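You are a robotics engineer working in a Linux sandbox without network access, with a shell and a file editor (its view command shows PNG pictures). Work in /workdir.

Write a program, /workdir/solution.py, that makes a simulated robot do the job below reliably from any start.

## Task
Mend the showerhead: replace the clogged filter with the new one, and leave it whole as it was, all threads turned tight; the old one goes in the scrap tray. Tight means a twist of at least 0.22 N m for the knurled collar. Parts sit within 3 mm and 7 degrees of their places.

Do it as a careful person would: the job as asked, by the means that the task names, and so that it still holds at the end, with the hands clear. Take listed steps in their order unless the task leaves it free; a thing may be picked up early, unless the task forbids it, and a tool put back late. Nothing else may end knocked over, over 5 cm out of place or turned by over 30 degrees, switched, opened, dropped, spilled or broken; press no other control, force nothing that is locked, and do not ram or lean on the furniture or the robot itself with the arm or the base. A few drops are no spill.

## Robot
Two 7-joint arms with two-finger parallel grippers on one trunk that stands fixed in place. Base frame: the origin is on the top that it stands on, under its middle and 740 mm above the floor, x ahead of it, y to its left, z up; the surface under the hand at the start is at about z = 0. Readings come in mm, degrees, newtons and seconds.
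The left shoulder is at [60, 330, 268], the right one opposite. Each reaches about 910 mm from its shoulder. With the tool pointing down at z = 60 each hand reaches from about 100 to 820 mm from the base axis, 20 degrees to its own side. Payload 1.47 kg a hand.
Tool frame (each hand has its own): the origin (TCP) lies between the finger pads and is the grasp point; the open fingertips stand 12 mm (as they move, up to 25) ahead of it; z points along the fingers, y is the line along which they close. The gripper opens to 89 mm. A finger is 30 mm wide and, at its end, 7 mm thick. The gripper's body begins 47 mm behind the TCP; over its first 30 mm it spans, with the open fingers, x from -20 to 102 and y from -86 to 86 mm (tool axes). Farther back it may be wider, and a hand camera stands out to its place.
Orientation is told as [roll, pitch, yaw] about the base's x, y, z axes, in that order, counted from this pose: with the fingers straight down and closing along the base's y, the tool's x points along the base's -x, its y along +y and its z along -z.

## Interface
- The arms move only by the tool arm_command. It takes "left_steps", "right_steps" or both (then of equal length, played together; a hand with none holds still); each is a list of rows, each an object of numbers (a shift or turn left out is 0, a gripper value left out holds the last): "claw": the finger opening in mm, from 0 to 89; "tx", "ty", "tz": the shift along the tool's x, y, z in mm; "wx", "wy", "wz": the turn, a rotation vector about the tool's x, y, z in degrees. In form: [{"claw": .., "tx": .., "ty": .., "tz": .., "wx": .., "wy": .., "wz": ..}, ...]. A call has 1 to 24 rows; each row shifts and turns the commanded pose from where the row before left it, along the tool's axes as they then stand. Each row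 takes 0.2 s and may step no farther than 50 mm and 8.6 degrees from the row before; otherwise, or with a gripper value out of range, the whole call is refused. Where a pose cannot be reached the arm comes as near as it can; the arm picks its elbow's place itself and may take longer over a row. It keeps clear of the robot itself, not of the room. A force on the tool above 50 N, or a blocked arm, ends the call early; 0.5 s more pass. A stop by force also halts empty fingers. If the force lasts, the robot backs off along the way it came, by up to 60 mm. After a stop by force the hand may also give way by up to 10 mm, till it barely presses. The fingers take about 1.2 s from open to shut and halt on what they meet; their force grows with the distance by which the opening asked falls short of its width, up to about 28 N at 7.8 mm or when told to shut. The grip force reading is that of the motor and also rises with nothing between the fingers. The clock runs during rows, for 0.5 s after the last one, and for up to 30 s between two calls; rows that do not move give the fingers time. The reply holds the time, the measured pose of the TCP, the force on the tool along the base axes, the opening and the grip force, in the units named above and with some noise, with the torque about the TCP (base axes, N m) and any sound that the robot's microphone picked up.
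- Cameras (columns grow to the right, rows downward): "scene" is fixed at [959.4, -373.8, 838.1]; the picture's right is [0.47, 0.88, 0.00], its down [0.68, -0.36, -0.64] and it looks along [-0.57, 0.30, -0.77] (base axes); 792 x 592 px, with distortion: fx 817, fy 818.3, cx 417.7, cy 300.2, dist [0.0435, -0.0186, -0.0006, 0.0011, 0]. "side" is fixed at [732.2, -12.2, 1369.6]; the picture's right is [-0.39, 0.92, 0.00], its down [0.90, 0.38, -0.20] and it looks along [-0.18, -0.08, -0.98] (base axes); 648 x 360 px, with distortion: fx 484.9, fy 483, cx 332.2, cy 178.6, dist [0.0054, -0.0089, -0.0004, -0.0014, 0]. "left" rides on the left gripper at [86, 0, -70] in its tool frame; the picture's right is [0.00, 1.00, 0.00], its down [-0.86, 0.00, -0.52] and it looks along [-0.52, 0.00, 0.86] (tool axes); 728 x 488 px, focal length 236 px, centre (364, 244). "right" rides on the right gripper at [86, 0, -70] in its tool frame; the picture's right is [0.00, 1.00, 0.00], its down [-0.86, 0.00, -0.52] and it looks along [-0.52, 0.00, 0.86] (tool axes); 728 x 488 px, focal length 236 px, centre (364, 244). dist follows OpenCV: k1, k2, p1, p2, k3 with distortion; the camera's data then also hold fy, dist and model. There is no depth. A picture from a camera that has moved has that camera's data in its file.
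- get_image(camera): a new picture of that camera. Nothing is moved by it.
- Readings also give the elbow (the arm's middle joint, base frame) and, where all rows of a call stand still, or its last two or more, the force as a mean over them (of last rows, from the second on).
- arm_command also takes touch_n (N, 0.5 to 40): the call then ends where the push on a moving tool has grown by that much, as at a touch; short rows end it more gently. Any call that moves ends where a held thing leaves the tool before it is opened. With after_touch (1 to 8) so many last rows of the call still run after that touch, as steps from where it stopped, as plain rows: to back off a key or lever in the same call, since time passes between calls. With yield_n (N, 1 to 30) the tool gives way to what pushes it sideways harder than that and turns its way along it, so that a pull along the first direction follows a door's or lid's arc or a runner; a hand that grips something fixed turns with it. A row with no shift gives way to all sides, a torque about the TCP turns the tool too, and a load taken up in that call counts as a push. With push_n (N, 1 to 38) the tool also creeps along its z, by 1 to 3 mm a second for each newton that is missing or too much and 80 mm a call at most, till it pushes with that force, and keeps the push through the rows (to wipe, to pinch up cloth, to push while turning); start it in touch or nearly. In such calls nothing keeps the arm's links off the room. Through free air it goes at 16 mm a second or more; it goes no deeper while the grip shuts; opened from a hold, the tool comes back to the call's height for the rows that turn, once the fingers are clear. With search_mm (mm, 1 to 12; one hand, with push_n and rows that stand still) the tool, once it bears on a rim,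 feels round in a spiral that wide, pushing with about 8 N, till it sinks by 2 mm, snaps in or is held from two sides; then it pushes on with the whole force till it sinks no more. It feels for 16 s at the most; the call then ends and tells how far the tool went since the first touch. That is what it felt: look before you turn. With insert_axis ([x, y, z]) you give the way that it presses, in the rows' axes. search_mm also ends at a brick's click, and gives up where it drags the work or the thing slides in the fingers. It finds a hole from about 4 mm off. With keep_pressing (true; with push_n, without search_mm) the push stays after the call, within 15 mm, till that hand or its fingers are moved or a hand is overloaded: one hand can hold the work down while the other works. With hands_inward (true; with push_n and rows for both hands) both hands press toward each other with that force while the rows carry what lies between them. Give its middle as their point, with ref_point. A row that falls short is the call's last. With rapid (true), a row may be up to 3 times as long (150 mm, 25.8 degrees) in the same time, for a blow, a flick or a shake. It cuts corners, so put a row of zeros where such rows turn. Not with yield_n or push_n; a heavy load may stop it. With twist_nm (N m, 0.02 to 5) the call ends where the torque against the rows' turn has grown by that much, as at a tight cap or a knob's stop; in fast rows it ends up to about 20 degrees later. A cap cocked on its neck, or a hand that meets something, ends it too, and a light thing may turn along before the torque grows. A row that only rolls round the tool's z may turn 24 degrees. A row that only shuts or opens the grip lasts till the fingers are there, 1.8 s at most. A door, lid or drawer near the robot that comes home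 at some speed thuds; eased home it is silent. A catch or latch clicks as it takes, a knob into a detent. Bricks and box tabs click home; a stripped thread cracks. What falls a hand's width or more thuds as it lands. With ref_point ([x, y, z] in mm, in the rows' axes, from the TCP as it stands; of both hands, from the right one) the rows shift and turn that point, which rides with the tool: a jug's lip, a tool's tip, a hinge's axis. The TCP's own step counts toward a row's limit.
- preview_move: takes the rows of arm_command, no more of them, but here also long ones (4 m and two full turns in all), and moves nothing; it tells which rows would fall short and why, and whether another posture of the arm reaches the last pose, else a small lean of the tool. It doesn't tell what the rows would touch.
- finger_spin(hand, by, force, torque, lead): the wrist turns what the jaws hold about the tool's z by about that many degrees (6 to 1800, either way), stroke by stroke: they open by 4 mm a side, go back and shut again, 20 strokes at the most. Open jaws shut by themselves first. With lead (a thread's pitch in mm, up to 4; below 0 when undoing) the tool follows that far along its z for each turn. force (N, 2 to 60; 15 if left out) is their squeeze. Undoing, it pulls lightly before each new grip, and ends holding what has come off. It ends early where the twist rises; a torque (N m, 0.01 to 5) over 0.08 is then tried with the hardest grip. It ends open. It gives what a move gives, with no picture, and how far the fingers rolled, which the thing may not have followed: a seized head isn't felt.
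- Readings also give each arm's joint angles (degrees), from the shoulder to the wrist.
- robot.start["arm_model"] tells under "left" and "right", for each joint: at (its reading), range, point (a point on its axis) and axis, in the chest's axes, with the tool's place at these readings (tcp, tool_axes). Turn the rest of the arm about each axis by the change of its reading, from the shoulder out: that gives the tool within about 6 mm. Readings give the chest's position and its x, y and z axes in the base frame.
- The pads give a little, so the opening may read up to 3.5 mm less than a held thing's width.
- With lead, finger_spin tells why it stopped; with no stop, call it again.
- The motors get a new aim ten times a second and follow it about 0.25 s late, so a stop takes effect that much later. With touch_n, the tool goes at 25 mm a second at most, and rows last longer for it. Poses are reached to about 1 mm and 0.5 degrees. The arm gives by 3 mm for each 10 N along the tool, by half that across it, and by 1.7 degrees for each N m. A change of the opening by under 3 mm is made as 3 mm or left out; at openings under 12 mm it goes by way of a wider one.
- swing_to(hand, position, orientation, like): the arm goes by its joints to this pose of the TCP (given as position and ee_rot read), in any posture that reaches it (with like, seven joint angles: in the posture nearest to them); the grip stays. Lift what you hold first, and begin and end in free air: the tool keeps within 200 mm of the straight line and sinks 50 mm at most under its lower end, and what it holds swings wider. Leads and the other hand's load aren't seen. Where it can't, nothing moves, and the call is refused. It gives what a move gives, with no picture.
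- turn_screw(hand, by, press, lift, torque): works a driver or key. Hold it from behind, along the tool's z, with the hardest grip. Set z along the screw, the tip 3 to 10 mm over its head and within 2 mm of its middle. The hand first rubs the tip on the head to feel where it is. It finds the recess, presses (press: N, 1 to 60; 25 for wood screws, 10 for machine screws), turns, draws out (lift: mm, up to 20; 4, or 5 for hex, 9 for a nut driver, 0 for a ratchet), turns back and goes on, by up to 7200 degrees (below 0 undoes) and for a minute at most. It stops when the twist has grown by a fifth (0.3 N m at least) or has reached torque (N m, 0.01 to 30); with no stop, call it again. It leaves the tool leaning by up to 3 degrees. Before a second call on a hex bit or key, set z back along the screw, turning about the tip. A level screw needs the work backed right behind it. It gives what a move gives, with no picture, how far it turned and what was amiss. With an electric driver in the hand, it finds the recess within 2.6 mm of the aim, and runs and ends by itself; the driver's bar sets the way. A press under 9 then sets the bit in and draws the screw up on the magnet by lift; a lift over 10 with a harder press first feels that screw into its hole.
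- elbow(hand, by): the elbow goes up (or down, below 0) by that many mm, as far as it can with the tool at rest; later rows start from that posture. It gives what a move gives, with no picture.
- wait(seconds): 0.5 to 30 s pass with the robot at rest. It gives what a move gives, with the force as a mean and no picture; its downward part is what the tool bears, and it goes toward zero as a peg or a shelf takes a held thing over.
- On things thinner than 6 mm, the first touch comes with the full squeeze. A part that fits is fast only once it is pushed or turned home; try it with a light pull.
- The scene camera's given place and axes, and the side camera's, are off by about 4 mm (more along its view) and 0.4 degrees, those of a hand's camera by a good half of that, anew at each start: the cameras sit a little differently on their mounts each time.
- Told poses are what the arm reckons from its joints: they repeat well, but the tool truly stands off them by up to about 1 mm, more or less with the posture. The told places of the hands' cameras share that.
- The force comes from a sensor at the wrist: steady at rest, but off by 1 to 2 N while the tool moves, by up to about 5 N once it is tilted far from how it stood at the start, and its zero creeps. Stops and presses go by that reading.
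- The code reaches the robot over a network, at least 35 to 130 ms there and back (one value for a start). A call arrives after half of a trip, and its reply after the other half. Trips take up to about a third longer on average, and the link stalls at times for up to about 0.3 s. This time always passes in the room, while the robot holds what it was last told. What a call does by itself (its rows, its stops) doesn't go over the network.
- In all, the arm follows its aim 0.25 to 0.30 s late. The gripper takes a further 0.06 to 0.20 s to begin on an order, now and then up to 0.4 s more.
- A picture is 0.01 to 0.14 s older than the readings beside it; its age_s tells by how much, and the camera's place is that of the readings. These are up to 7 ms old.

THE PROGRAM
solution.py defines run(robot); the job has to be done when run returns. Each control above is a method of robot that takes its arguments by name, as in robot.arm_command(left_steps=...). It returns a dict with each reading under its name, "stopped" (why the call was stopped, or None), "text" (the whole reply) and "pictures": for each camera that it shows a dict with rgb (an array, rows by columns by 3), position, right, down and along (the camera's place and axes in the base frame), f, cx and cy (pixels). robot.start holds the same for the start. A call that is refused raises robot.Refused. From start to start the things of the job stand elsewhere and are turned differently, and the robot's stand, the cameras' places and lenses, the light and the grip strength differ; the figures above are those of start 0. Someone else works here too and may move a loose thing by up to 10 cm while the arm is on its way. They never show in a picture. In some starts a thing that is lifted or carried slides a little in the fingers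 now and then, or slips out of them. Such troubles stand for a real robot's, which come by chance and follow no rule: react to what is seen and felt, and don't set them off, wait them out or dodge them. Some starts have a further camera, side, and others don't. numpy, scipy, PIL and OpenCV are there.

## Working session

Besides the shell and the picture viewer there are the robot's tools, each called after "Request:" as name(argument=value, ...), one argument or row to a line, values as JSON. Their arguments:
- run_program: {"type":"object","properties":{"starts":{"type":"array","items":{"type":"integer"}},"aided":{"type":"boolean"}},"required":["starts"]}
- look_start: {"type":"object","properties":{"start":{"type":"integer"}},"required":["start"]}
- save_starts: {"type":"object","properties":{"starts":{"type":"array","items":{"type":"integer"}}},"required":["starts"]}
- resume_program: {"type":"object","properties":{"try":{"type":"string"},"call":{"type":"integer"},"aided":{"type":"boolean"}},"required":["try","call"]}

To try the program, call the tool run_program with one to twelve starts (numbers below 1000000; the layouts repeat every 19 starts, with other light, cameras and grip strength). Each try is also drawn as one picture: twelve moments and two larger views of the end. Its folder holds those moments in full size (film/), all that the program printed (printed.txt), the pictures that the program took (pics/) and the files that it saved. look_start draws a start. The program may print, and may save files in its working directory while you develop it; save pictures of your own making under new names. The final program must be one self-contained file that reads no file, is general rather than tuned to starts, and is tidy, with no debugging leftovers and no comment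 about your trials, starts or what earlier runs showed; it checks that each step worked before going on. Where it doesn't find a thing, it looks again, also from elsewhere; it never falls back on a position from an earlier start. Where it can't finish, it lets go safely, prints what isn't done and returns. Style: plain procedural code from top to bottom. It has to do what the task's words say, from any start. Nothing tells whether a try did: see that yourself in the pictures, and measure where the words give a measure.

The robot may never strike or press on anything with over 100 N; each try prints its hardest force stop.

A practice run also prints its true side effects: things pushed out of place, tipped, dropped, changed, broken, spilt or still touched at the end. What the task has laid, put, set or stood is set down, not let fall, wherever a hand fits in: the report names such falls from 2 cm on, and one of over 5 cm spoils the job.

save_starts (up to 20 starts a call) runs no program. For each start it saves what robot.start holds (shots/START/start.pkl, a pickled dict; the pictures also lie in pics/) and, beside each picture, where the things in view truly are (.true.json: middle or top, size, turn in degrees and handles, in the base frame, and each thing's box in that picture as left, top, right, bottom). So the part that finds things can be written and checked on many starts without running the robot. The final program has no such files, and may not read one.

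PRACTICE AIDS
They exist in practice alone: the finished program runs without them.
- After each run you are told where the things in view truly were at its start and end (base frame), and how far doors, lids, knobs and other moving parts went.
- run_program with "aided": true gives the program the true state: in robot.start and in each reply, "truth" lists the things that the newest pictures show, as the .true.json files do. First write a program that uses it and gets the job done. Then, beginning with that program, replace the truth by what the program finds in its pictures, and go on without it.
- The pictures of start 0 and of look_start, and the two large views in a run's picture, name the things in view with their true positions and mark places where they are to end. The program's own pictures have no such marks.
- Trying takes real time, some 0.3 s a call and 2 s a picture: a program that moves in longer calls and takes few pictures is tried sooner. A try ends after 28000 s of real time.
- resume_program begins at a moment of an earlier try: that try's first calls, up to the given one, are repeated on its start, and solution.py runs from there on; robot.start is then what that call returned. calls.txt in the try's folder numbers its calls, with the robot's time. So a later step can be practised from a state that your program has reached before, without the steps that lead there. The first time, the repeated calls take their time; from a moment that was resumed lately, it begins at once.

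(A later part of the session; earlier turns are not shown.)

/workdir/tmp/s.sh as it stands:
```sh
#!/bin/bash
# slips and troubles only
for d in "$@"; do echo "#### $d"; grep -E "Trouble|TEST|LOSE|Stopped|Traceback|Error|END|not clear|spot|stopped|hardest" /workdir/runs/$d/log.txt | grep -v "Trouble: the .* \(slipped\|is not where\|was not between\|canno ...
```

```bash
cd /workdir; cat tmp/src/60_carry.py
```

```text
# ---------------------------------------------------------------- picking up and putting down

def grip_width(name):
    """A part's width between the pads: across its axis, or along it if it is taken by its ends."""
    return SHAPES[name].height if job.parts[name].by_ends else SHAPES[name].width


def opening_for(name):
    return grip_width(name) + 19


def squared_up(name, axis):
    """A part's axis, in the tool's axes, as the shut jaws set it."""
    return unit(axis * ([0, 1, 0] if job.parts[name].by_ends else [1, 0, 1]))


def way_down_costs(hand, poses, name, where):
    """What speaks against going straight down to each pose with the jaws open for a part."""
    width = opening_for(name)
    above = raised(poses, np.maximum(clear_height(poses) - lowest_finger(poses, width), 75))
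    costs = np.maximum(pose_costs(hand, poses, width, (name, where)), pose_costs(hand, above, width))
    for pose in job.unreached[hand]:
        alike = np.exp(-(wrapped(poses[:, 5] - pose[5]) / 60) ** 2 - ((poses[:, 4] - pose[4]) / 15) ** 2)
        costs += (np.linalg.norm((poses - pose)[:, :2], axis=1) < 60) * (5 + 15 * alike)
    whim = job.doubt * (1 + np.cos(np.radians(poses[:, 5] + 7 * poses[:, 4] + 97 * job.doubt)))
    return costs + abs(poses[:, 4]) / 6 + whim


def grasp_poses(name, pitches, yaws):
    """Poses in which the jaws take a part; one that leans or lies decides the yaw."""
    part, width = job.parts[name], grip_width(name)
    if abs(part.axis[2]) < 0.97:
        yaws = yaws + wrapped(2 * (bearing(part.axis) + 90 * part.by_ends - yaws)) / 2
    poses = poses_at(part.centre, pitches, yaws)
    standing = abs(part.axis[2]) > 0.7
    corner = -15 * np.clip(poses[:, 4] / 45, -1, 1) * standing
    anchor = np.c_[corner, 0 * corner, 0 * corner + fingertip(width) - (0 if standing else 9)]
    poses[:, :3] -= (tool_axes(poses) @ anchor[..., None])[..., 0]
    lowest, floor = lowest_finger(poses, width), part.centre[2] - support(name, part.axis)
    poses[:, 2] += np.maximum(part.centre[2] + SHAPES[name].grip if standing else lowest, floor + 1) - lowest
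    return poses


def setting_poses(name, centre, axis, floors, pitch, yaws):
    """Poses in which a part, held at (centre, axis) in the tool's axes, just reaches points of a floor."""
    poses = poses_at(np.repeat(floors, len(yaws), axis=0), pitch, np.tile(yaws, len(floors)))
    axes = tool_axes(poses)
    poses[:, :3] += support(name, axes[0] @ axis) * UP - axes @ centre
    return poses


def upright_pitch(axis):
    """The pitch at which a part whose axis lies so in the tool's axes stands upright."""
    return np.degrees(np.arctan2(axis[0], -axis[2]))


def free_spots(name, next_hand):
    """Free places on the mat near the showerhead that a hand reaches well, and what speaks against each."""
    taken = (height_map(3, (name,)) > 0) | (job.inside < 40) | (grown(job.mat.astype(np.uint8), 8) == 0)
    places = spread(job.head, 360, 24)
    room = CELL * map_at(cv2.distanceTransform(1 - taken.astype(np.uint8), cv2.DIST_L2, 5), places)
    away = np.linalg.norm(places - job.head, axis=1)
    reach = np.linalg.norm((places - SHOULDER[next_hand])[:, :2], axis=1)
    costs = away / 50 + np.clip(75 - room, 0, None) / 6 + np.clip(abs(reach - 460) - 180, 0, None) / 5
    costs[(room < 45) | (away < 115)] = BLOCKED
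    for spoiled in job.spoiled:
        costs[np.linalg.norm((places - spoiled)[:, :2], axis=1) < 70] = BLOCKED
    best = np.argsort(costs)[:30]
    return places[best], costs[best]


def choose_setting(name, hand, centre, axis, goal, yaw):
    """Where and how best to put down a held part: at its goal or, to take it anew, on the table. (cost, where, pose)"""
    upright, yaws = upright_pitch(axis), yaw + np.arange(-180, 180, 20)
    options = []
    if goal == "head" and hand == job.hand and abs(upright) < 32:
        options.append((0, "head", upright, [seat_of(name) - SHAPES[name].height / 2 * UP], [0]))
    if goal == "tray":
        floors = job.tray * [1, 1, 0] + TRAY_FLOOR * UP + np.outer([0, -20, 20], heading(job.tray[2]))
        options += [(min(abs(pitch - upright) / 3, 12), "tray", pitch, floors, [0, 3, 3])
                    for pitch in (upright, 0, -20, -40, 20, 40) if -50 < pitch < 68]
    for tilt, regrasps in ((0, 0), (90, 1), (-90, 1), (180, 2)):
        if -50 < wrapped(upright + tilt) < 68:
            options.append((60 * (regrasps + (goal != "table")), "table", wrapped(upright + tilt), None, None))
    if job.parts[name].by_ends:
        upright, options = 0, [(0, "table", 0, None, None)]
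    best = (BLOCKED, None, None)
    for penalty, where, pitch, floors, floor_costs in sorted(options, key=lambda option: option[0]):
        if penalty >= best[0]:
            break
        if where == "table":
            floors, floor_costs = free_spots(name, OTHER[hand] if goal == "tray" else job.hand)
        poses = setting_poses(name, centre, axis, floors, pitch, yaws)
        poses[:, 2] += np.maximum(floors[0][2] + 0.5 - lowest_finger(poses, grip_width(name)), 0)
        costs = way_down_costs(hand, poses, name, where)
        costs += penalty + np.repeat(floor_costs, len(yaws)) + abs(poses[:, 5] - yaw) / 40
        tilt, middles = wrapped(pitch - upright), np.repeat(floors, len(yaws), axis=0) + 40 * UP
        if where == "table" and 45 < abs(tilt) < 135:
            again = [poses_at(middles, lean, poses[:, 5] + 180 * (lean * tilt < 0)) for lean in (45, -35)]
            costs += np.minimum(*(way_down_costs(hand, grasps, name, where) for grasps in again)).clip(0, 100)
        if costs.min() < best[0]:
            best = costs.min(), where, poses[costs.argmin()]
    return best


def choose_grasp(name, goal, hands):
    """The grasp from which a part best gets on toward its goal: (cost, hand, pose)."""
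    part, options = job.parts[name], []
    for hand in hands:
        for pitch in (0, 15, -15, 30, -30, 45, -40, 55):
            poses = grasp_poses(name, pitch, part.yaw + np.arange(-180, 180, 15))
            costs = way_down_costs(hand, poses, name, part.where) + 2 * (hand != job.hand)
            edge_on = abs(tool_axes(poses) @ unit(job.mount[hand][0] - 15 * UP) @ part.axis) < 0.4
            costs += abs(wrapped(poses[:, 5] - part.yaw)) / 40 + 12 * edge_on * ("filter" not in name)
            sides = np.sign(np.round(heading(poses[:, 5]) @ part.axis / 0.4))
            for side in np.unique(sides):
                i = np.argmin(costs + BLOCKED * (sides != side))
                options.append((costs[i], hand, poses[i]))
    best = (BLOCKED, None, None)
    for cost, hand, pose in sorted(options, key=lambda option: option[0]):
        if cost >= best[0]:
            break
        axes = tool_axes(pose)
        cost += choose_setting(name, hand, (part.centre - pose[:3]) @ axes, part.axis @ axes, goal, pose[5])[0]
        if cost < best[0]:
            best = cost, hand, pose
    return best


def confirm(name, hand, reach):
    """Measures a part anew, and raises Trouble if it lies too differently for the grasp that was chosen.

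    After some tries it no longer minds which end is which: that shows for sure once the part stands.
    """
    part = job.parts[name]
    centre, axis = part.centre, part.axis
    sight(name, hand, reach)
    turned = angle_between(part.axis, axis)
    if np.linalg.norm(part.centre - centre) > 15 or turned > 25 and (turned < 155 or job.doubt < 1):
        raise Trouble(f"the {name} lies otherwise than was thought")


def pick(name, goal):
    """Takes a part: looks at it from above, goes down around it, looks again, shuts the jaws and lifts it.

    A part that lies where the hand has no room across it is taken by its ends, only to be laid somewhere else.
    """
    part = job.parts[name]
    part.by_ends = False
    _, hand, pose = choose_grasp(name, goal, [job.hand] if part.where == "head" else SHOULDER)
    if hand is None and abs(part.axis[2]) < 0.4:
        part.by_ends = True
        _, hand, pose = choose_grasp(name, goal, SHOULDER)
    opening = opening_for(name)
    if hand is None:
        map_table([look(camera) for camera in job.cameras])
        map_obstacles()
        lose(name, "cannot be taken where it seems to be")
    set_jaws(hand, opening)
    travel(hand, raised(pose, max(clear_height(pose) - lowest_finger(pose, opening), 40)), pose)
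    confirm(name, hand, 24)
    for _ in range(3):
        pose = grasp_poses(name, pose[4], pose[5:])[0]
        if job.aim[hand][2] > pose[2] + 20:
            move(hand, raised(pose, job.aim[hand][2] - pose[2]))
        if move(hand, pose, step=5, touch_n=5):
            if job.aim[hand][2] > pose[2] + 3:
                raise Trouble(f"the fingers met something on the way to the {name}")
            move(hand, raised(job.aim[hand], 1))
        if part.where != "head":
            confirm(name, hand, 8)
        if np.linalg.norm((grasp_poses(name, pose[4], pose[5:])[0] - tool_pose(hand))[:2]) < 2.5:
            break
    else:
        raise Trouble(f"the {name} does not stay between the jaws")
    pose = tool_pose(hand)
    centre, axis = (part.centre - pose[:3]) @ tool_axes(pose), part.axis @ tool_axes(pose)
    width = set_jaws(hand, 0)
    if not -4 < width - grip_width(name) < 7:
        set_jaws(hand, opening)
        lose(name, "was not between the jaws")
    part.where, part.hand, part.width, part.yaw = "hand", hand, width, pose[5]
    part.centre, part.axis = centre * [1, 0, 1], squared_up(name, axis)
    rise(hand)


def let_go(name, where):
    """Opens the jaws, looks whether the part has stayed, and takes the hand up."""
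    part = job.parts[name]
    leave(name, where)
    part.yaw = job.aim[part.hand][5]
    set_jaws(part.hand, opening_for(name))
    sight(name, part.hand, 24)
    rise(part.hand)


def hover(name, pose, offsets=((0, 0),)):
    """Takes a held part to a clear height over a pose, at the first of some offsets (ahead, up) that has room."""
    part = job.parts[name]
    bottom = pose[2] + (tool_axes(pose) @ part.centre)[2] - support(name, tool_axes(pose) @ part.axis)
    above = raised(pose, clear_height(pose) - min(bottom, lowest_finger(pose, part.width)))
    poses = np.array([above + np.r_[ahead * heading(pose[5]) + up * UP, 0, 0, 0] for ahead, up in offsets])
    travel(part.hand, poses[np.argmin(pose_costs(part.hand, poses, part.width) + 3 * np.arange(len(poses)))], pose)


def set_down(name, where, pose):
    """Lowers a held part onto the table or into the tray until it touches, if the place is as it was thought to be."""
    part = job.parts[name]
    hand, centre, axis = part.hand, part.centre, part.axis
    floor = (pose[:3] + tool_axes(pose) @ centre) * [1, 1, 0] + (where == "tray") * TRAY_FLOOR * UP
    hover(name, pose)
    view = close_look(hand, name)
    check_grip(name, view)
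    if where == "tray":
        tray = find_tray([view] + [look(camera) for camera in job.cameras if camera not in SHOULDER], job.tray, 144)
        if tray is not None and np.linalg.norm((tray - job.tray)[:2]) > 12:
            job.tray = tray
            raise Trouble("the scrap tray has been moved")
    else:
        hide_things(view, None)
        pixels, seen = in_sight(view, spread(floor, 32, 4))
        if ((sample(colour_map(view, "mat"), pixels) < 0.15) & seen).mean() > 0.15:
            job.spoiled.append(floor)
            raise Trouble("something lies on the place")
    if np.linalg.norm(part.centre - centre) > 4 or angle_between(part.axis, axis) > 5:
        raise Trouble(f"the {name} has slid in the fingers")
    move(hand, raised(pose, 25), step=20)
    move(hand, raised(pose, -10), step=2.5, touch_n=4)
    if job.aim[hand][2] > pose[2] + 12:
        job.spoiled.append(floor)
        raise Trouble(f"the {name} met something on the way down")
    let_go(name, where)


def insert(name, pose):
    """Lowers a held part into the showerhead, centred on the part below it, until it is felt to be on its seat."""
    part, hand, shape = job.parts[name], job.hand, SHAPES[name]
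    below, seat = (None, *STACK)[STACK.index(name)], seat_of(name)[2]
    for shift in np.outer([0, 0, 2, -2], heading(pose[5])):
        hover(name, pose, ((45, 0), (25, 30), (0, 70)))
        if not check_grip(name, close_look(hand, name)):
            break
        if abs(upright_pitch(part.axis) - pose[4]) > 8:
            raise Trouble(f"the {name} has turned in the fingers")
        if below:
            sight(below, hand, 0)
            if not has_arrived(below, "head"):
                raise Trouble(f"the {below} does not sit in its place")
        mouth = job.parts[below].centre if below else job.head
        floors = [place * [1, 1, 0] + shift + (z - shape.height / 2) * UP
                  for place, z in ((mouth, shape.entry + 5), (job.head, seat - 4))]
        above, home = setting_poses(name, part.centre, part.axis, floors, upright_pitch(part.axis), pose[5:])
        move(hand, raised(above, max(job.aim[hand][2] - above[2], 0)), above, step=10)
        move(hand, raised(above, -12), home, step=2, touch_n=5)
        if part_pose(name)[0][2] < seat + 2.5:
            return let_go(name, "head")
        rise(hand)
    bring(name, "table")
    raise Trouble(f"the {name} did not go in")


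def has_arrived(name, goal):
    part = job.parts[name]
    if part.where == goal == "head":
        return np.linalg.norm(part.centre - seat_of(name)) < 3.5 and angle_between(part.axis, UP) < 7
    return part.where == goal


def bring(name, goal):
    """Gets a part to the "table", the "tray" or the "head", by way of the table if it must be taken anew."""
    part = job.parts[name]
    for _ in range(5):
        if part.where == "lost":
            search(name)
        if has_arrived(name, goal):
            return
        if name == "collar" and part.where == "head" and part.centre[2] < THREAD_START + 9:
            unscrew()
        elif part.where != "hand":
            pick(name, goal)
        _, where, pose = choose_setting(name, part.hand, part.centre, part.axis, goal, part.yaw)
        if where is None:
            raise Trouble(f"there is no room to put down the {name}")
        if where == "head":
            insert(name, pose)
        else:
            set_down(name, where, pose)
    raise Trouble(f"the {name} does not get to the {goal}")
```

```bash
cd /workdir; cat tmp/src/70_job.py
```

```text
# ---------------------------------------------------------------- the collar's thread

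def turning_pose(yaw, lower=0.0):
    shape = SHAPES["collar"]
    return poses_at(job.head + (job.collar_height + shape.grip + fingertip(shape.width) - lower) * UP, 0, yaw)[0]


def choose_hand():
    """Picks the hand that works at the showerhead, and the yaws between which it has room to turn the collar."""
    yaws, options = np.arange(0, 360, 10), []
    for hand in SHOULDER:
        job.hand = hand
        poses = np.array([turning_pose(yaw) for yaw in yaws])
        above = np.maximum(*(pose_costs(hand, raised(poses, z), 76, ("head",)) for z in (27, 65)))
        costs = np.maximum(pose_costs(hand, poses, STROKE_OPENING, ("head",)), above)
        errands = sum(min(choose_grasp(name, goal, hands)[0], 80)
                      for name, goal, hands in (("old filter", "tray", [hand]), ("new filter", "head", SHOULDER)))
        cramped = job.wall is not None and job.wall[3] - SHOULDER[hand] @ job.wall[:3] < 200
        costs += abs(wrapped(yaws - bearing(SHOULDER[hand] - job.head))) / 200 + 2 * cramped
        for stroke, penalty in ((120, 0), (90, 4), (60, 10), (40, 20)):
            for i, yaw in enumerate(yaws):
                window = np.roll(costs, -i)[:stroke // 10 + 1]
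                options.append((window.max() + window.mean() + penalty + errands / 5, hand, yaw, stroke, above))
    cost, job.hand, yaw, stroke, above = min(options, key=lambda option: option[0])
    if cost >= BLOCKED:
        look_toward(job.hand, job.head)
        look_around()
        map_obstacles()
        raise Trouble("neither hand has room to turn the collar")
    job.yaws = np.array([yaw, yaw + stroke], float)
    job.view_yaws = [end + way * 10 * np.cumprod(above[(int(end) // 10 + way * np.arange(1, 7)) % 36] < 2.5).sum()
                     for end, way in zip(job.yaws, (-1, 1))]
    for part in job.parts.values():
        part.yaw = job.yaws.mean()


def reach_collar(yaw):
    pose = turning_pose(yaw)
    set_jaws(job.hand, STROKE_OPENING)
    travel(job.hand, raised(pose, 55), pose)
    if move(job.hand, pose, step=5, touch_n=6):
        raise Trouble("the fingers met something on the way to the collar")


def grip_collar(yaw):
    """Opens the jaws around the collar, turns them to a yaw and shuts them. Gives the twist read while open."""
    move(job.hand, turning_pose(yaw), claw=STROKE_OPENING)
    rest = job.reading[job.hand + "_torque"][2]
    if abs(set_jaws(job.hand, 0) - SHAPES["collar"].width) > 4:
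        lose("collar", "was not between the jaws")
    return rest


def unscrew():
    """Undoes the collar stroke by stroke until a light pull lifts it, and keeps it in the hand."""
    (low, high), hand, collar = job.yaws, job.hand, job.parts["collar"]
    rise_per_stroke = THREAD_PITCH * (high - low) / 360
    reach_collar(low)
    for _ in range(int(2600 / (high - low))):
        grip_collar(low)
        job.collar_height = min(job.collar_height + rise_per_stroke, THREAD_START)
        move(hand, turning_pose(high))
        if job.collar_height > THREAD_START - 1 and not move(hand, turning_pose(high, -10), step=2, touch_n=5):
            shape = SHAPES["collar"]
            collar.where, collar.hand, collar.width, collar.yaw, collar.by_ends = "hand", hand, shape.width, high, False
            collar.centre, collar.axis = (fingertip(shape.width) + shape.grip) * UP, -UP
            job.collar_height = THREAD_START
            return check_hold(hand)
    raise Trouble("the collar does not come off")


def screw_on():
    """Turns the collar down until the twist rises, then tightens it in small steps, reading the twist after each."""
    (low, high), hand = job.yaws, job.hand
    reach_collar(high)
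    for _ in range(int(1900 / (high - low))):
        grip_collar(high)
        end = turning_pose(low, 1 + THREAD_PITCH * (high - low) / 360)
        stopped = move(hand, turning_pose(high, 1), end, twist_nm=0.28)
        descent = THREAD_PITCH * wrapped(high - job.aim[hand][5]) / 360
        job.collar_height = max(job.collar_height - descent, SHAPES["collar"].seat)
        job.parts["collar"].centre = seat_of("collar")
        if stopped:
            break
    rest, twists = grip_collar(high), [0, 0]
    for yaw in np.arange(high - 3, low, -3):
        move(hand, turning_pose(yaw))
        twists.append(abs(job.reading[hand + "_torque"][2] - rest))
        if min(twists[-2:]) > TIGHT:
            break
    set_jaws(hand, STROKE_OPENING)
    rise(hand)
    return sorted(twists)[-2]


def collar_is_down():
    """Whether the collar has made all the turns of its thread, or else is seen where it sat at first."""
    seat = SHAPES["collar"].seat
    places = job.head + np.outer(np.arange(seat - 3, THREAD_START + 3, 0.5), UP)
    score, centre, _ = best_fit(close_look(job.hand, "collar"), "collar", [(places, UP)], (0.5, 0.5, 3, 1, 1, 1))
    return job.collar_height < seat + 1 or score > 0.35 and centre[2] < seat + 2


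def put_together():
    """Puts the parts in from the bottom up and tightens the collar. Those above a part that is amiss go aside first."""
    for i, name in enumerate(STACK):
        if not has_arrived(name, "head"):
            for upper in STACK[:i:-1]:
                if job.parts[upper].where in ("hand", "head"):
                    bring(upper, "table")
            bring(name, "head")
    twist = screw_on()
    if twist < 0.3 or not collar_is_down():
        unscrew()
        raise Trouble("the collar did not get tight on its seat")
    print(f"The collar is tightened with {twist:.2f} N m.")


# ---------------------------------------------------------------- the job

def discard():
    """Gets the clogged filter into the tray. If it is lost on the way and does not show, that is put off."""
    part = job.parts["old filter"]
    try:
        bring("old filter", "tray")
    except GiveUp:
        if part.where != "lost":
            raise
        part.searches = 0


def check_tray():
    """Makes sure that the clogged filter is in the scrap tray, which may have been moved since."""
    tray = find_tray(look_around(), job.tray, 144)
    if job.parts["old filter"].where == "tray" and tray is not None and np.linalg.norm((tray - job.tray)[:2]) > 25:
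        job.tray = tray
        lose("old filter", "may have been moved with the scrap tray")
    bring("old filter", "tray")


def begin(robot, start):
    vars(job).clear()
    job.robot, job.reading, job.dice, job.doubt = robot, dict(start), np.random.default_rng(0), 0
    job.hand = job.head = job.tray = job.leaflet = job.wall = None
    job.collar_height = SHAPES["collar"].seat
    job.parts = {name: SimpleNamespace(where="head", centre=None, axis=UP, yaw=0, by_ends=False, misses=[], searches=0)
                 for name in SHAPES}
    job.parts["new filter"].where = "lost"
    job.cells, job.mat, job.spoiled = cell_centres(), np.zeros((CELLS, CELLS), bool), []
    job.cameras, job.aim, job.mount, job.unreached = list(start["pictures"]), {}, {}, {"left": [], "right": []}
    for hand in SHOULDER:
        pose, picture = tool_pose(hand), start["pictures"][hand]
        axes = np.array([picture["right"], picture["down"], picture["along"]])
        job.mount[hand] = (picture["position"] - pose[:3]) @ tool_axes(pose), axes @ tool_axes(pose)
        job.aim[hand] = pose


def get_clear():
    """Opens empty jaws that are shut on something, and takes both hands up from the parts."""
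    for hand in SHOULDER:
        if not held_by(hand) and job.reading[hand + "_finger_force"] > 8 and job.reading[hand + "_width"] > 4:
            set_jaws(hand, min(job.reading[hand + "_width"] + 12, 89))
        if job.head is not None:
            rise(hand)


def persist(tries, step, *arguments):
    """Does a step, and after any trouble gets clear and does it again, each time less bound to its first choices."""
    for attempt in range(tries):
        job.doubt = attempt / 2
        try:
            if attempt:
                get_clear()
            return step(*arguments)
        except Trouble as trouble:
            print(f"Trouble: {trouble}.")
            reason = trouble
    raise GiveUp(reason)


def withdraw():
    """Sets down what a hand still holds, and takes both hands high up."""
    for hand in SHOULDER:
        name = held_by(hand)
        try:
            if name:
                persist(3, bring, name, "table")
        except GiveUp:
            if held_by(hand):
                leave(name, "lost")
                move(hand, raised(job.aim[hand], -job.aim[hand][2]), step=5, touch_n=4)
                set_jaws(hand, opening_for(name))
    persist(3, get_clear)
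    for hand in SHOULDER:
        if job.aim[hand][2] < 280:
            look_toward(hand, job.head)


def run(robot):
    begin(robot, robot.start)
    steps = [("finding the showerhead and the tray", 1, survey, robot.start),
             ("finding the new filter", 3, search, "new filter"),
             ("choosing a hand", 4, choose_hand),
             ("measuring the showerhead", 3, calibrate),
             ("taking the collar off", 15, bring, "collar", "table"),
             ("taking the spray face off", 15, bring, "face", "table"),
             ("taking the diffuser disc off", 15, bring, "disc", "table"),
             ("taking the clogged filter out", 15, discard),
             ("putting the showerhead together with the new filter", 30, put_together),
             ("getting the clogged filter into the scrap tray", 10, check_tray)]
    try:
        while steps:
            persist(*steps[0][1:])
            steps.pop(0)
    except Exception as reason:
        print(f"Stopped: {reason}. Not done: {'; '.join(step[0] for step in steps)}.")
    try:
        withdraw()
    except Exception as reason:
        print(f"The hands are not clear: {reason}.")
    if not steps:
        print("The new filter is in, the showerhead is whole and tight, and the clogged filter is in the scrap tray.")
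```

```bash
cd /workdir; tmp/s.sh 038_start52 038_start47; cat tmp/slip_tail.py
```

```text
#### 038_start52
spot [c15] new filter 0.67 ([271,133,30],[-0,-0,-1])
TEST SLIP [c133] old filter [176,50,116] pitch 0
TEST SLIP [c159] old filter [172,-132,89] pitch 0
spot [c165] old filter 0.34 ([145,-101,21.5],[1,0,0])
Trouble: the new filter lies otherwise than was thought.
TEST SLIP [c196] new filter [176,50,102] pitch -1
TEST SLIP [c264] collar [244,-7,168] pitch 0
LOSE [c271] collar absent [0.31,0.41] [175.5,50.1,85] TRUE [254,-13,10] tilt 0
spot [c275] collar 0.53 ([251,-14,10.2],[0,0,1])
END [c356] cpu 123
#### 038_start47
spot [c14] new filter 0.68 ([461,255,30],[0,0,1])
TEST SLIP [c102] face [383,178,140] pitch 0
LOSE [c109] face absent [0.1,0.19] [300.3,194.4,96.2] TRUE [435,133,15] tilt 0
spot [c113] face 0.56 ([435,132,15.2],[0,0,1])
TEST SLIP [c182] new filter [300,194,156] pitch 15
LOSE [c189] new filter absent [0.17,0.22] [300.3,194.4,74] TRUE [422,261,30] tilt 0
spot [c193] new filter 0.72 ([423,263,30],[0,0,1])
TEST SLIP [c225] new filter [293,173,158] pitch 0
LOSE [c232] new filter absent [0.13,0.29] [300.3,194.4,74] TRUE [271,114,21] tilt 100
spot [c236] new filter 0.19 ([384,-243,30],[-0,-0,-1])
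LOSE [c241] new filter absent [0.14,0.28] [300.3,194.4,74] TRUE [271,114,21] tilt 100
spot [c250] new filter 0.45 ([269,120,17.5],[0.38,0.92,0])
LOSE [c255] new filter absent [0.38,0.47] [269,120,17.5] TRUE [271,114,21] tilt 100
spot [c263] new filter 0.27 ([272,120,17.5],[0.38,0.92,0])
spot [c271] new filter 0.27 ([272,120,17.5],[0.38,0.92,0])
LOSE [c321] new filter slipped  [] [12.2,170.7,105.8] TRUE [-59,122,17] tilt 91
spot [c325] new filter 0.17 ([372,-284,30],[0,0,1])
spot [c336] new filter 0.43 ([-74,153,17.5],[-0.92,-0.38,0])
Trouble: the new filter lies otherwise than was thought.
Trouble: the new filter lies otherwise than was thought.
Trouble: the new filter lies otherwise than was thought.
Trouble: the new filter lies otherwise than was thought.
Trouble: the left hand finds no way to [ -60.  146.  108.    0.    0. -155.].
Trouble: the new filter has slid in the fingers.
TEST SLIP [c487] new filter [421,216,92] pitch 55
LOSE [c498] new filter absent [0.16,0.38] [300.3,194.4,74] TRUE [421,194,17] tilt 91
spot [c502] new filter 0.48 ([422,187,17.5],[-0.38,-0.92,0])
LOSE [c507] new filter absent [0.42,0.57] [422,187,17.5] TRUE [421,194,17] tilt 91
LOSE [c512] new filter absent [0.11,0.22] [300.3,194.4,74] TRUE [421,194,17] tilt 91
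spot [c521] new filter 0.34 ([422,187,17.5],[-0.38,-0.92,0])
LOSE [c566] new filter slipped  [] [343.7,160.4,151.9] TRUE [419,219,17] tilt 91
LOSE [c575] new filter absent [0.16,0.34] [300.3,194.4,74] TRUE [402,167,17] tilt 91
spot [c579] new filter 0.54 ([402,168,17.5],[0.38,-0.92,0])
LOSE [c588] new filter cannot be taken where it seems to be [] [402.8,165,17.4] TRUE [402,167,17] tilt 91
LOSE [c595] new filter absent [0.12,0.22] [300.3,194.4,74] TRUE [402,167,17] tilt 91
spot [c603] new filter 0.37 ([398,172,17.5],[-0.38,0.92,0])
LOSE [c615] new filter cannot be taken where it seems to be [] [402.6,165.5,17.4] TRUE [402,167,17] tilt 91
spot [c623] new filter 0.29 ([438,134,17.5],[-0.92,0.38,0])
spot [c631] new filter 0.26 ([400,167,17.5],[0.38,-0.92,0])
Trouble: the new filter has slid in the fingers.
Stopped: too many calls. Not done: putting the showerhead together with the new filter; getting the clogged filter into the scrap 
END [c806] cpu 408


# ================================================================ practice only: let held parts slip at random moments
_rng = np.random.default_rng(int(_time.time()))
_D.slips, SLIPS, CHANCE = 0, 4, 0.13
_call0 = call
def call(control, **k):
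    if _D.calls > 800 and not getattr(_D, "cut", 0):
        _D.cut = 1; raise GiveUp("too many calls")
    for hand in SHOULDER:
        name, rows = held_by(hand), k.get(hand + "_steps")
        if control == "arm_command" and name and rows and len(rows) > 1 and "claw" not in rows[0] and _D.slips < SLIPS and _rng.random() < CHANCE:
            n = int(_rng.integers(1, len(rows) + 1))
            z = part_pose(name)[0][2] - sum(r.get("tz", 0) for r in rows[:n])
            rest = SHAPES[name].seat + 6 * (name == "collar") if np.linalg.norm((part_pose(name)[0] - job.head)[:2]) < 20 else SHAPES[name].height / 2
            if z > rest + 10 or not k.get("touch_n") and abs(job.aim[hand][4]) > 5:
                _D.slips += 1
                rows = [dict(r) for r in rows[:n]]; rows[-1]["claw"] = job.parts[name].width + 8
                _call0(control, **{**k, hand + "_steps": rows})
                reply = _call0(control, **{hand + "_steps": [{"claw": 0.0}]})
                print("TEST SLIP", _tag(), name, _f(part_pose(name)[0], 0), "pitch", round(tool_pose(hand)[4]), "w", job.reading[hand + "_width"])
                return {**reply, "stopped": "the held thing left the tool"}
    return _call0(control, **k)
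```

```bash
cd /workdir; sed -n 190,228p tmp/src/20_plan.py; sed -n 1,140p tmp/src/30_see.py
```

```text
def between(corners, step, degrees):
    """Poses along straight lines through the corners, the first one left out."""
    poses = []
    for a, b in zip(corners, corners[1:]):
        count = int(np.ceil(max(np.linalg.norm((b - a)[:3]) / step, np.linalg.norm((b - a)[3:]) / degrees, 1)))
        poses += [a + (b - a) * (i + 1) / count for i in range(count)]
    return np.array(poses)


def plan_routes(hand, goal, width, load=None, mind_other=False):
    """Clear ways from where the hand is to the goal, as lists of corner poses, the best first."""
    start, found = job.aim[hand], []
    turns = [t for t in wrapped(goal[5] - start[5]) + np.array([-360, 0, 360]) if abs(t) < 420]
    for scatter in (0, 120, 260, 400):
        for turning, lift, shape in product(turns, (0, 30, 70, 130, 200, 300), range(4)):
            end, top = np.r_[goal[:5], start[5] + turning], max(start[2], goal[2]) + lift
            a, b = raised(start, top - start[2]), raised(end, top - end[2])
            via = (a + b) / 2
            if scatter:
                via += job.dice.uniform(-1, 1, 6) * [scatter, scatter, 0, 0, 0, (abs(turning) + scatter / 3) / 2]
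                via[3:5] *= job.dice.integers(2)
            route = [start, *([a, via, b], [a, via], [via, b], [via])[shape], end]
            poses = between(route, 15, 8)
            if (arm_model(hand, poses[len(poses) // 6:])[1] < 0).any():
                continue
            costs = pose_costs(hand, poses, width, load=load)
            leaving = np.argmax(costs < BLOCKED)
            if leaving > 6 or (costs[leaving:] >= BLOCKED).any():
                continue
            if mind_other and arm_gaps(OTHER[hand], job.aim[OTHER[hand]], poses[3:]).min(initial=99) < 10:
                continue
            found.append((len(costs) + 2 * costs[leaving:].sum() + 20 * leaving, costs[leaving:].max(), route))
        found.sort(key=lambda item: item[0])
        if found and (found[0][1] < 4 or scatter):
            break
    return [route for _, _, route in found]


# ---------------------------------------------------------------- pictures

def project(view, points):
    """Pixel coordinates and depths of points of the base frame."""
    local = (points - view.eye.astype(points.dtype)) @ view.axes.T.astype(points.dtype)
    depth = np.maximum(local[..., 2], 5)
    x, y = local[..., 0] / depth, local[..., 1] / depth
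    if view.distortion is not None:
        k1, k2, p1, p2, k3 = map(float, view.distortion)
        r = np.minimum(x * x + y * y, 1)
        gain = 1 + r * (k1 + r * (k2 + r * k3))
        x, y = x * gain + 2 * p1 * x * y + p2 * (r + 2 * x * x), y * gain + 2 * p2 * x * y + p1 * (r + 2 * y * y)
    return np.stack([x * view.fx + view.cx, y * view.fy + view.cy], -1), depth


def sample(image, pixels):
    flat = np.clip(pixels, -9, 9999).reshape(-1, 2).astype(np.float32)
    padded = np.resize(flat, (len(flat) // 1024 + 1, 1024, 2))
    values = cv2.remap(image, padded, None, cv2.INTER_LINEAR)
    return values.reshape(-1, *image.shape[2:])[:len(flat)].reshape(pixels.shape[:-1] + image.shape[2:])


def in_sight(view, points):
    """Pixel coordinates of points, and whether each is in the picture with nothing known in front of it."""
    pixels, depth = project(view, points)
    return pixels, (depth > 20) & (sample(view.nearness, pixels) * depth < 1) & (sample(view.frame, pixels) > 0.99)


def hide(view, points, wholly=False):
    """Marks what lies behind the convex body with these corners as hidden, or wholly all that shows in its outline."""
    pixels, depth = project(view, points)
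    if depth.min() > 5:
        mask = np.zeros(view.frame.shape, np.uint8)
        cv2.fillConvexPoly(mask, cv2.convexHull(np.clip(pixels, -9999, 9999).astype(np.int32)), 1)
        np.maximum(view.nearness, 1 if wholly else 1 / depth.mean(), out=view.nearness, where=mask > 0)


def hide_robot(view, camera):
    ball = unit(box_points((-1, -1, -1), (1, 1, 1), 1))
    for hand, shoulder in SHOULDER.items():
        if hand != camera:
            for *centre, radius in arm_model(hand, tool_pose(hand)[None])[0][0]:
                hide(view, centre + 1.15 * radius * ball)
        for z, radius in ((0, 58), (60, 50), (120, 55), (180, 65), (240, 70)):
            hide(view, shoulder * [1, 1, 0] + np.vstack([ring(radius, z), ring(radius, z + 60)]))
    hide(view, np.vstack([ring(47), ring(47, 85)]))
    hide(view, box_points((-108, -30, 85), (72, 30, 116), 200))
    for z in range(110, 900, 130):
        hide(view, np.vstack([ring(24, h) - [0.26 * (h - 110), 0, 0] for h in (z, z + 130)]))
    if camera in SHOULDER:
        for low, high in hand_boxes(job.reading[camera + "_width"])[:6]:
            corners = box_points(np.maximum(low, [-99, -99, -62]), high, 200)
            hide(view, view.tcp + corners @ view.tool.T, True)
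        view.nearness[int(view.cy + 0.72 * view.fy):] = 1


def leaflet_points(across, z):
    """Points of the leaflet's slanted board, in its own axes."""
    across, z = (a.ravel() for a in np.meshgrid(across, z))
    return np.stack([across, z / LEAFLET_SLOPE - LEAFLET_HALF_DEPTH, z], -1)


def hide_things(view, subject):
    """Marks what lies behind the leaflet, the showerhead and the parts other than the subject as hidden."""
    if job.leaflet is not None:
        for across in np.arange(-LEAFLET_HALF_WIDTH, LEAFLET_HALF_WIDTH, 70):
            for z in np.arange(0, LEAFLET_TOP, 53):
                tile = leaflet_points([across - 5, across + 75], [z, z + 58])
                hide(view, tile @ turn(job.leaflet[2]).T + job.leaflet * [1, 1, 0], view.wary)
    if job.head is not None and (subject is None or job.parts[subject].where != "head"):
        hide(view, job.head + np.vstack([ring(34, 10), ring(30, 85), ring(22, 110)]))
    for name, part in job.parts.items():
        in_front = part.where in ("table", "tray", "hand") or (subject, name, part.where) == ("collar", "face", "head")
        if name != subject and in_front:
            centre, axis = part_pose(name)
            hide(view, centre + body_points(name, axis, 3))


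def make_view(camera, picture, subject=None):
    """A picture with its camera's data, its colours and edges, and a map of what is hidden in it.

    A wary view is one for a search: in it, a part must show its colour, and the leaflet's pictures do not count.
    """
    rgb = np.asarray(picture["rgb"], np.float32)
    view = SimpleNamespace(
        eye=np.array(picture["position"], float), distortion=picture.get("dist"), colours={},
        axes=np.array([picture["right"], picture["down"], picture["along"]], float),
        fx=float(picture["f"]), fy=float(picture.get("fy", picture["f"])),
        cx=float(picture["cx"]) - 0.5, cy=float(picture["cy"]) - 0.5, rgb=cv2.GaussianBlur(rgb, (0, 0), 0.6),
        frame=np.ones(rgb.shape[:2], np.float32), nearness=np.zeros(rgb.shape[:2], np.float32),
        wary=subject is None or job.parts[subject].where == "lost")
    if camera in SHOULDER:
        place, axes = job.mount[camera]
        view.tcp, view.tool = np.array(job.reading[camera + "_position"]), view.axes.T @ axes
        view.eye = view.tcp + view.tool @ place

    level = np.log(cv2.GaussianBlur(rgb, (0, 0), 0.9) + 8)
    chroma = level[..., ::2] - level[..., 1:2]
    some, mat = chroma[::4, ::4].reshape(-1, 2), np.array(COLOURS["mat"])
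    for within in (0.16, 0.1, 0.08):
        close = np.linalg.norm(some - mat, axis=1) < within
        mat = np.median(some[close], 0) if close.sum() > 200 else mat
    view.chroma = chroma - (mat - COLOURS["mat"]).astype(np.float32)
    view.light = level[..., 1] - np.median(level[::4, ::4, 1].ravel()[close] if close.any() else level)

    red = view.rgb[..., 0]
    view.dark = 1 - red / (cv2.morphologyEx(red, cv2.MORPH_CLOSE, np.ones((11, 11), np.uint8)) + 1)
    gx, gy = (cv2.Sobel(level, cv2.CV_32F, *order) / 8 for order in ((1, 0), (0, 1)))
    xx, yy, xy = (cv2.GaussianBlur(dot(a, b), (0, 0), 0.9) for a, b in ((gx, gx), (gy, gy), (gx, gy)))
    weak = 0.0006 + 4 * np.median((xx + yy)[::4, ::4].ravel()[close] if close.any() else 0)
    view.edges = np.dstack([xx - yy, 2 * xy]) / (xx + yy + weak)[..., None].astype(np.float32)
    hide_robot(view, camera)
    hide_things(view, subject)
    return view


def look(camera, subject=None):
    return make_view(camera, job.robot.get_image(camera=camera)["pictures"][camera], subject)


def close_look(hand, subject):
    """A picture from a hand's camera, once the arm has come to rest."""
    call("wait", seconds=0.5)
    check_hold(hand)
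    return look(hand, subject)


def colour_map(view, colour):
    """How well each pixel fits any shade of a colour, from 0 to 1; with no colour, how much of an edge it shows."""
    if colour is None:
        return np.linalg.norm(view.edges, axis=-1)
    if colour not in view.colours:
        misfit = np.inf
        for shade in np.atleast_2d(COLOURS[colour]).astype(np.float32):
            off, strength = view.chroma - shade, np.linalg.norm(shade)
            along = off @ unit(shade)
            across = (dot(off, off) - along ** 2) / (0.055 + 0.08 * strength) ** 2
            misfit = np.minimum(misfit, across + (along / (0.055 + 0.22 * strength)) ** 2)
        darkest = {"cream": -0.3, "grey": -1.0}.get(colour, -1.6)
        view.colours[colour] = (np.exp(-misfit / 2) * np.clip((view.light - darkest) / 0.3, 0, 1)).astype(np.float32)
```

```bash
cd /workdir; tmp/s.sh 038_start38 038_start42 038_start46 | cut -c1-120 | head -120; cat tmp/t_show.py
```

```text
#### 038_start38
spot [c15] new filter 0.64 ([270,-81,30],[-0,-0,-1])
TEST SLIP [c97] face [472,-62,156] pitch 0
LOSE [c104] face absent [0.17,0.21] [400.3,-75.5,96.2] TRUE [498,22,15] tilt 180
spot [c108] face 0.68 ([498,19,15.2],[-0,-0,-1])
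Trouble: the new filter lies otherwise than was thought.
TEST SLIP [c201] disc [394,-81,132] pitch 0
LOSE [c208] disc absent [0.07,0.21] [400.3,-75.5,101.5] TRUE [194,-183,5] tilt 0
spot [c212] disc 0.49 ([195,-184,4.5],[0,0,1])
TEST SLIP [c260] face [390,-66,219] pitch 10
LOSE [c267] face absent [0.1,0.16] [400.3,-75.5,96.2] TRUE [406,-13,20] tilt 164
spot [c271] face 0.72 ([407,-10,15.2],[-0,-0,-1])
LOSE [c280] face cannot be taken where it seems to be [] [407,-10.6,15.2] TRUE [406,-13,20] tilt 164
LOSE [c285] face absent [0.12,0.2] [400.3,-75.5,96.2] TRUE [406,-13,20] tilt 164
spot [c294] face 0.43 ([403,-1,15.2],[-0,-0,-1])
LOSE [c306] face cannot be taken where it seems to be [] [406.8,-10.7,15.2] TRUE [406,-13,20] tilt 164
spot [c314] face 0.36 ([7,-44,23.6],[0.38,0.92,-0.1])
spot [c323] face 0.33 ([55,-279,23.6],[-0.38,0.92,-0.1])
LOSE [c329] face absent [0.14,0.25] [400.3,-75.5,96.2] TRUE [406,-13,20] tilt 164
spot [c337] face 0.44 ([-21,234,23.6],[0.38,0.92,-0.1])
LOSE [c343] face absent [0.15,0.22] [400.3,-75.5,96.2] TRUE [406,-13,20] tilt 164
spot [c351] face 0.56 ([17,226,23.6],[0.38,0.92,-0.1])
spot [c362] face 0.46 ([1097,49,23.6],[0,0.99,-0.1])
spot [c371] face 0.45 ([389,4,23.6],[-0.7,0.7,-0.1])
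LOSE [c383] face cannot be taken where it seems to be [] [407.6,-10.7,15.2] TRUE [406,-13,20] tilt 164
LOSE [c388] face absent [0.13,0.21] [400.3,-75.5,96.2] TRUE [406,-13,20] tilt 164
spot [c396] face 0.27 ([195,257,23.6],[0.38,0.92,-0.1])
LOSE [c403] face absent [0.16,0.23] [400.3,-75.5,96.2] TRUE [406,-13,20] tilt 164
spot [c411] face 0.32 ([277,71,23.6],[0.7,-0.7,-0.1])
LOSE [c417] face absent [0.15,0.26] [277,71,23.6] TRUE [406,-13,20] tilt 164
spot [c430] face 0.32 ([428,-4,15.2],[-0,-0,-1])
LOSE [c441] face cannot be taken where it seems to be [] [406.4,-10.9,15.2] TRUE [406,-13,20] tilt 164
spot [c451] face 0.3 ([94,-341,23.6],[-0.7,0.7,-0.1])
Stopped: the face was not found. Not done: putting the showerhead together with the new filter; getting the clogged filt
END [c453] cpu 260
#### 038_start42
spot [c19] new filter 0.69 ([192,238,30],[-0,-0,-1])
TEST SLIP [c82] collar [225,50,165] pitch 0
LOSE [c187] new filter absent [0.07,0.13] [192,238,30] TRUE [96,227,30] tilt 0
spot [c196] new filter 0.5 ([105,215,30],[-0,-0,-1])
TEST SLIP [c241] disc [290,-172,95] pitch 0
spot [c247] disc 0.7 ([284,-174,4.5],[0,0,1])
TEST SLIP [c266] disc [254,-76,171] pitch 0
LOSE [c273] disc absent [0.09,0.22] [224.9,50.1,101.5] TRUE [305,-75,17] tilt 57
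spot [c277] disc 0.23 ([269,23,28],[1,0,0])
LOSE [c282] disc absent [0.08,0.21] [224.9,50.1,101.5] TRUE [305,-75,17] tilt 57
spot [c290] disc 0.28 ([182,62,28],[-1,0,0])
spot [c298] disc 0.29 ([182,59,28],[-1,0,0])
spot [c306] disc 0.28 ([182,59,28],[-1,0,0])
LOSE [c315] disc absent [0.2,0.34] [182,59,28] TRUE [305,-75,17] tilt 57
LOSE [c320] disc absent [0.1,0.21] [224.9,50.1,101.5] TRUE [305,-75,17] tilt 57
spot [c328] disc 0.28 ([183,37,28],[-1,0,0])
LOSE [c333] disc absent [0.22,0.33] [183,37,28] TRUE [305,-75,17] tilt 57
LOSE [c338] disc absent [0.08,0.19] [224.9,50.1,101.5] TRUE [305,-75,17] tilt 57
spot [c346] disc 0.22 ([239,16,28],[-0.38,-0.92,0])
spot [c354] disc 0.28 ([308,-70,18],[-0.71,-0.71,0])
LOSE [c366] disc cannot be taken where it seems to be [] [305.2,-75.6,17.8] TRUE [305,-75,17] tilt 57
spot [c374] disc 0.28 ([310,-71,18],[0.71,-0.71,0])
LOSE [c383] disc cannot be taken where it seems to be [] [304.6,-76.4,19] TRUE [305,-75,17] tilt 57
LOSE [c388] disc absent [0.09,0.19] [224.9,50.1,101.5] TRUE [305,-75,17] tilt 57
spot [c396] disc 0.2 ([248,5,28],[-0,-1,0])
LOSE [c402] disc absent [0.09,0.21] [224.9,50.1,101.5] TRUE [305,-75,17] tilt 57
spot [c411] disc 0.24 ([272,31,28],[1,0,0])
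LOSE [c416] disc absent [0.3,0.26] [272,31,28] TRUE [305,-75,17] tilt 57
spot [c424] disc 0.21 ([242,16,28],[-0.38,-0.92,0])
spot [c433] disc 0.2 ([239,16,28],[0.38,0.92,0])
Stopped: the disc was not found. Not done: putting the showerhead together with the new filter; getting the clogged filt
END [c433] cpu 194
#### 038_start46
spot [c15] new filter 0.66 ([224,-319,30],[-0,-0,-1])
TEST SLIP [c86] collar [75,-100,164] pitch 0
Trouble: the new filter lies otherwise than was thought.
TEST SLIP [c215] disc [271,-54,93] pitch 0
spot [c221] disc 0.47 ([281,-57,4.5],[0,0,1])
TEST SLIP [c240] disc [190,-68,149] pitch 0
LOSE [c247] disc absent [0.09,0.16] [75,-100.2,101.5] TRUE [197,-104,5] tilt 180
spot [c251] disc 0.34 ([205,-94,18],[0.71,0.71,0])
LOSE [c260] disc cannot be taken where it seems to be [] [199.4,-105.7,9.7] TRUE [197,-104,5] tilt 180
LOSE [c265] disc absent [0.08,0.18] [75,-100.2,101.5] TRUE [197,-104,5] tilt 180
spot [c276] disc 0.27 ([194,-108,18],[-1,0,0])
spot [c284] disc 0.27 ([193,-106,18],[-1,0,0])
spot [c292] disc 0.2 ([-157,-181,18],[-0.38,0.92,0])
LOSE [c303] disc absent [0.12,0.31] [75,-100.2,101.5] TRUE [197,-104,5] tilt 180
spot [c313] disc 0.2 ([-403,-268,18],[0.38,-0.92,0])
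LOSE [c319] disc absent [0.12,0.32] [75,-100.2,101.5] TRUE [197,-104,5] tilt 180
spot [c328] disc 0.29 ([-144,-59,18],[-0.92,0.38,0])
spot [c337] disc 0.19 ([46,-41,28],[0.71,0.71,0])
spot [c348] disc 0.2 ([-403,-268,18],[0.38,-0.92,0])
spot [c357] disc 0.16 ([121,-63,4.5],[0,0,1])
LOSE [c368] disc absent [0.08,0.16] [75,-100.2,101.5] TRUE [197,-104,5] tilt 180
spot [c375] disc 0.24 ([195,-91,18],[-0.71,-0.71,0])
LOSE [c384] disc cannot be taken where it seems to be [] [205,-93.8,18] TRUE [197,-104,5] tilt 180
spot [c394] disc 0.22 ([195,-91,18],[-0.71,-0.71,0])
spot [c402] disc 0.24 ([-123,-101,18],[-0.38,0.92,0])
Stopped: the disc was not found. Not done: putting the showerhead together with the new filter; getting the clogged filt
END [c403] cpu 206
exec(open('/workdir/tmp/rep.py').read())
def true_pose(t):
    # tilt/yaw only give the axis loosely; just use the middle
    return np.array(t['centre'],float)
ims=[]
for run,name in (a.split(':') for a in sys.argv[1:]):
    cs=cases(run); T=[true_of(c,name) for c in cs if true_of(c,name)][-1]; mid=true_pose(T)
    pics=sorted(glob.glob(f'runs/{run}/pics/*.png'),key=lambda f:int(os.path.basename(f).split('_')[0]))
    restore(cs[-1]); got=[]
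    for f in pics[::-1]:
        p=geo.pic(f[:-4]); v=SimpleNamespace(eye=np.array(p['position']),axes=np.array([p['right'],p['down'],p['along']]),distortion=p.get('dist'),fx=p['f'],fy=p.get('fy',p['f']),cx=p['cx'],cy=p['cy'])
        (u,w),d=project(v,mid); h=int(75*v.fx/d)
        im=np.asarray(p['rgb'],np.uint8)[...,::-1]
        if d>20 and 10<u<im.shape[1]-10 and 10<w<im.shape[0]-10:
            im=cv2.copyMakeBorder(im,h,h,h,h,0)[int(w):int(w)+2*h,int(u):int(u)+2*h]
            im=cv2.resize(im,(260,260),interpolation=cv2.INTER_CUBIC); cv2.putText(im,os.path.basename(f)[:-4]+f' d{d:.0f}',(3,12),0,.42,(0,255,255),1)
            got.append((d*(1+0.0*len(got)),im))
        if len(got)>=26: break
    got.sort(key=lambda g:g[0]); ims+=[g[1] for g in got[:5]]+[got[len(got)//2][1],got[-1][1]]
sheet(ims,7,'tmp/o.png')
```

```bash
cd /workdir; cat tmp/rep.py | head -60; cat tmp/mk_resume.py; python3 tmp/t_show.py "038_start38:spray face" "038_start42:diffuser disc" "038_start46:diffuser disc" 2>&1 | tail -3; grep -m3 -i "TRUE\|names" tmp/debug_tail.py
```

```text
exec(open('/workdir/tmp/dev.py').read())
import copy
NAMES = {"collar": "knurled collar", "face": "spray face", "disc": "diffuser disc", "old filter": "clogged filter", "new filter": "new filter"}
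def cases(run):
    cs = pickle.load(open(f'runs/{run}/cases.pkl','rb'))
    pics = sorted(f for f in glob.glob(f'runs/{run}/pics/*.png') if not os.path.basename(f).startswith('000'))
    pics.sort(key=lambda f:int(os.path.basename(f).split('_')[0]))
    for c in cs: c['file'] = pics[c['pic']-1]; c['run']=run
    return cs
_d0 = geo.load(0)
def restore(c):
    begin(None,_d0)
    vars(job).update(copy.deepcopy(c['state']))
    for q in job.parts.values(): vars(q).setdefault('by_ends',False); vars(q).setdefault('searches',0)
    p = geo.pic(c['file'][:-4])
    return make_view(c['hand'], p, c['subject'])
def true_of(c, name=None):
    for t in c['truth']:
        if t['name']==NAMES[name or c['subject']]: return t
def restore_full(c, s):
    d=geo.load(s); begin(None,d)
    views=[make_view(k,p) for k,p in d['pictures'].items()]
    map_table(views); vars(job).update(copy.deepcopy(c['state']))
    for f in sorted(glob.glob(f"runs/{c['run']}/pics/*.png"), key=lambda f:int(os.path.basename(f).split('_')[0]))[4:12]:
        cam=f[:-4].split('_')[-1]
        p=geo.pic(f[:-4])
        if cam in SHOULDER:
            A=np.array([p['right'],p['down'],p['along']]).T@job.mount[cam][1]
            job.reading[cam+'_position']=list(np.array(p['position'])-A@job.mount[cam][0])
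            map_table([make_view(cam,p)])
    vars(job).update(copy.deepcopy(c['state'])); map_obstacles()
# usage: mk_resume.py RUN PIC yaw0 yaw1 'python statements'
import sys,pickle,base64,zlib
run,pic=sys.argv[1],int(sys.argv[2])
c=[c for c in pickle.load(open(f'runs/{run}/cases.pkl','rb')) if c['pic']==pic][0]
st={k:v for k,v in c['state'].items() if k not in('reading','aim')}
b=base64.b64encode(zlib.compress(pickle.dumps(st))).decode()
open('tmp/resume_tail.py','w').write(f'''
import base64 as _b, zlib as _z
def _run(robot):
    start = dict(robot.wait(seconds=0.5)); start["pictures"] = {{}}
    for cam in ("scene", "left", "right", "side"):
        try: start["pictures"][cam] = robot.get_image(camera=cam)["pictures"][cam]
        except robot.Refused: pass
    begin(robot, start)
    vars(job).update(_pickle.loads(_z.decompress(_b.b64decode("{b}"))))
    job.yaws = np.array([{sys.argv[3]}, {sys.argv[4]}], float)
    look_around(); map_obstacles()
    {sys.argv[5] if len(sys.argv)>5 else 'pass'}
    try: persist(12, discard); persist(12, put_together); persist(10, check_tray)
    except GiveUp as e: print("Stopped", e)
    withdraw()
''')
                                                     ~~~~~~~^^^^^^^^
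  File "<string>", line 19, in true_of
KeyError: 'spray face'
_NAMES = {"collar": "knurled collar", "face": "spray face", "disc": "diffuser disc", "old filter": "clogged filter", "new filter": "new filter"}
_D = SimpleNamespace(truth=[], pics=0, calls=0, score=0, t=0)
def _true(name):
```

```bash
cd /workdir; python3 tmp/t_show.py "038_start38:face" "038_start42:disc" "038_start46:disc" 2>&1 | tail -3; grep -E "^   hand" runs/038_start{38,42,46}/log.txt
```

```text
runs/038_start38/log.txt:   hand right [160. 280.] [100.0, 340.0]
runs/038_start42/log.txt:   hand left [ 60. 180.] [0.0, 240.0]
runs/038_start46/log.txt:   hand left [ 70. 160.] [40.0, 170.0]
```

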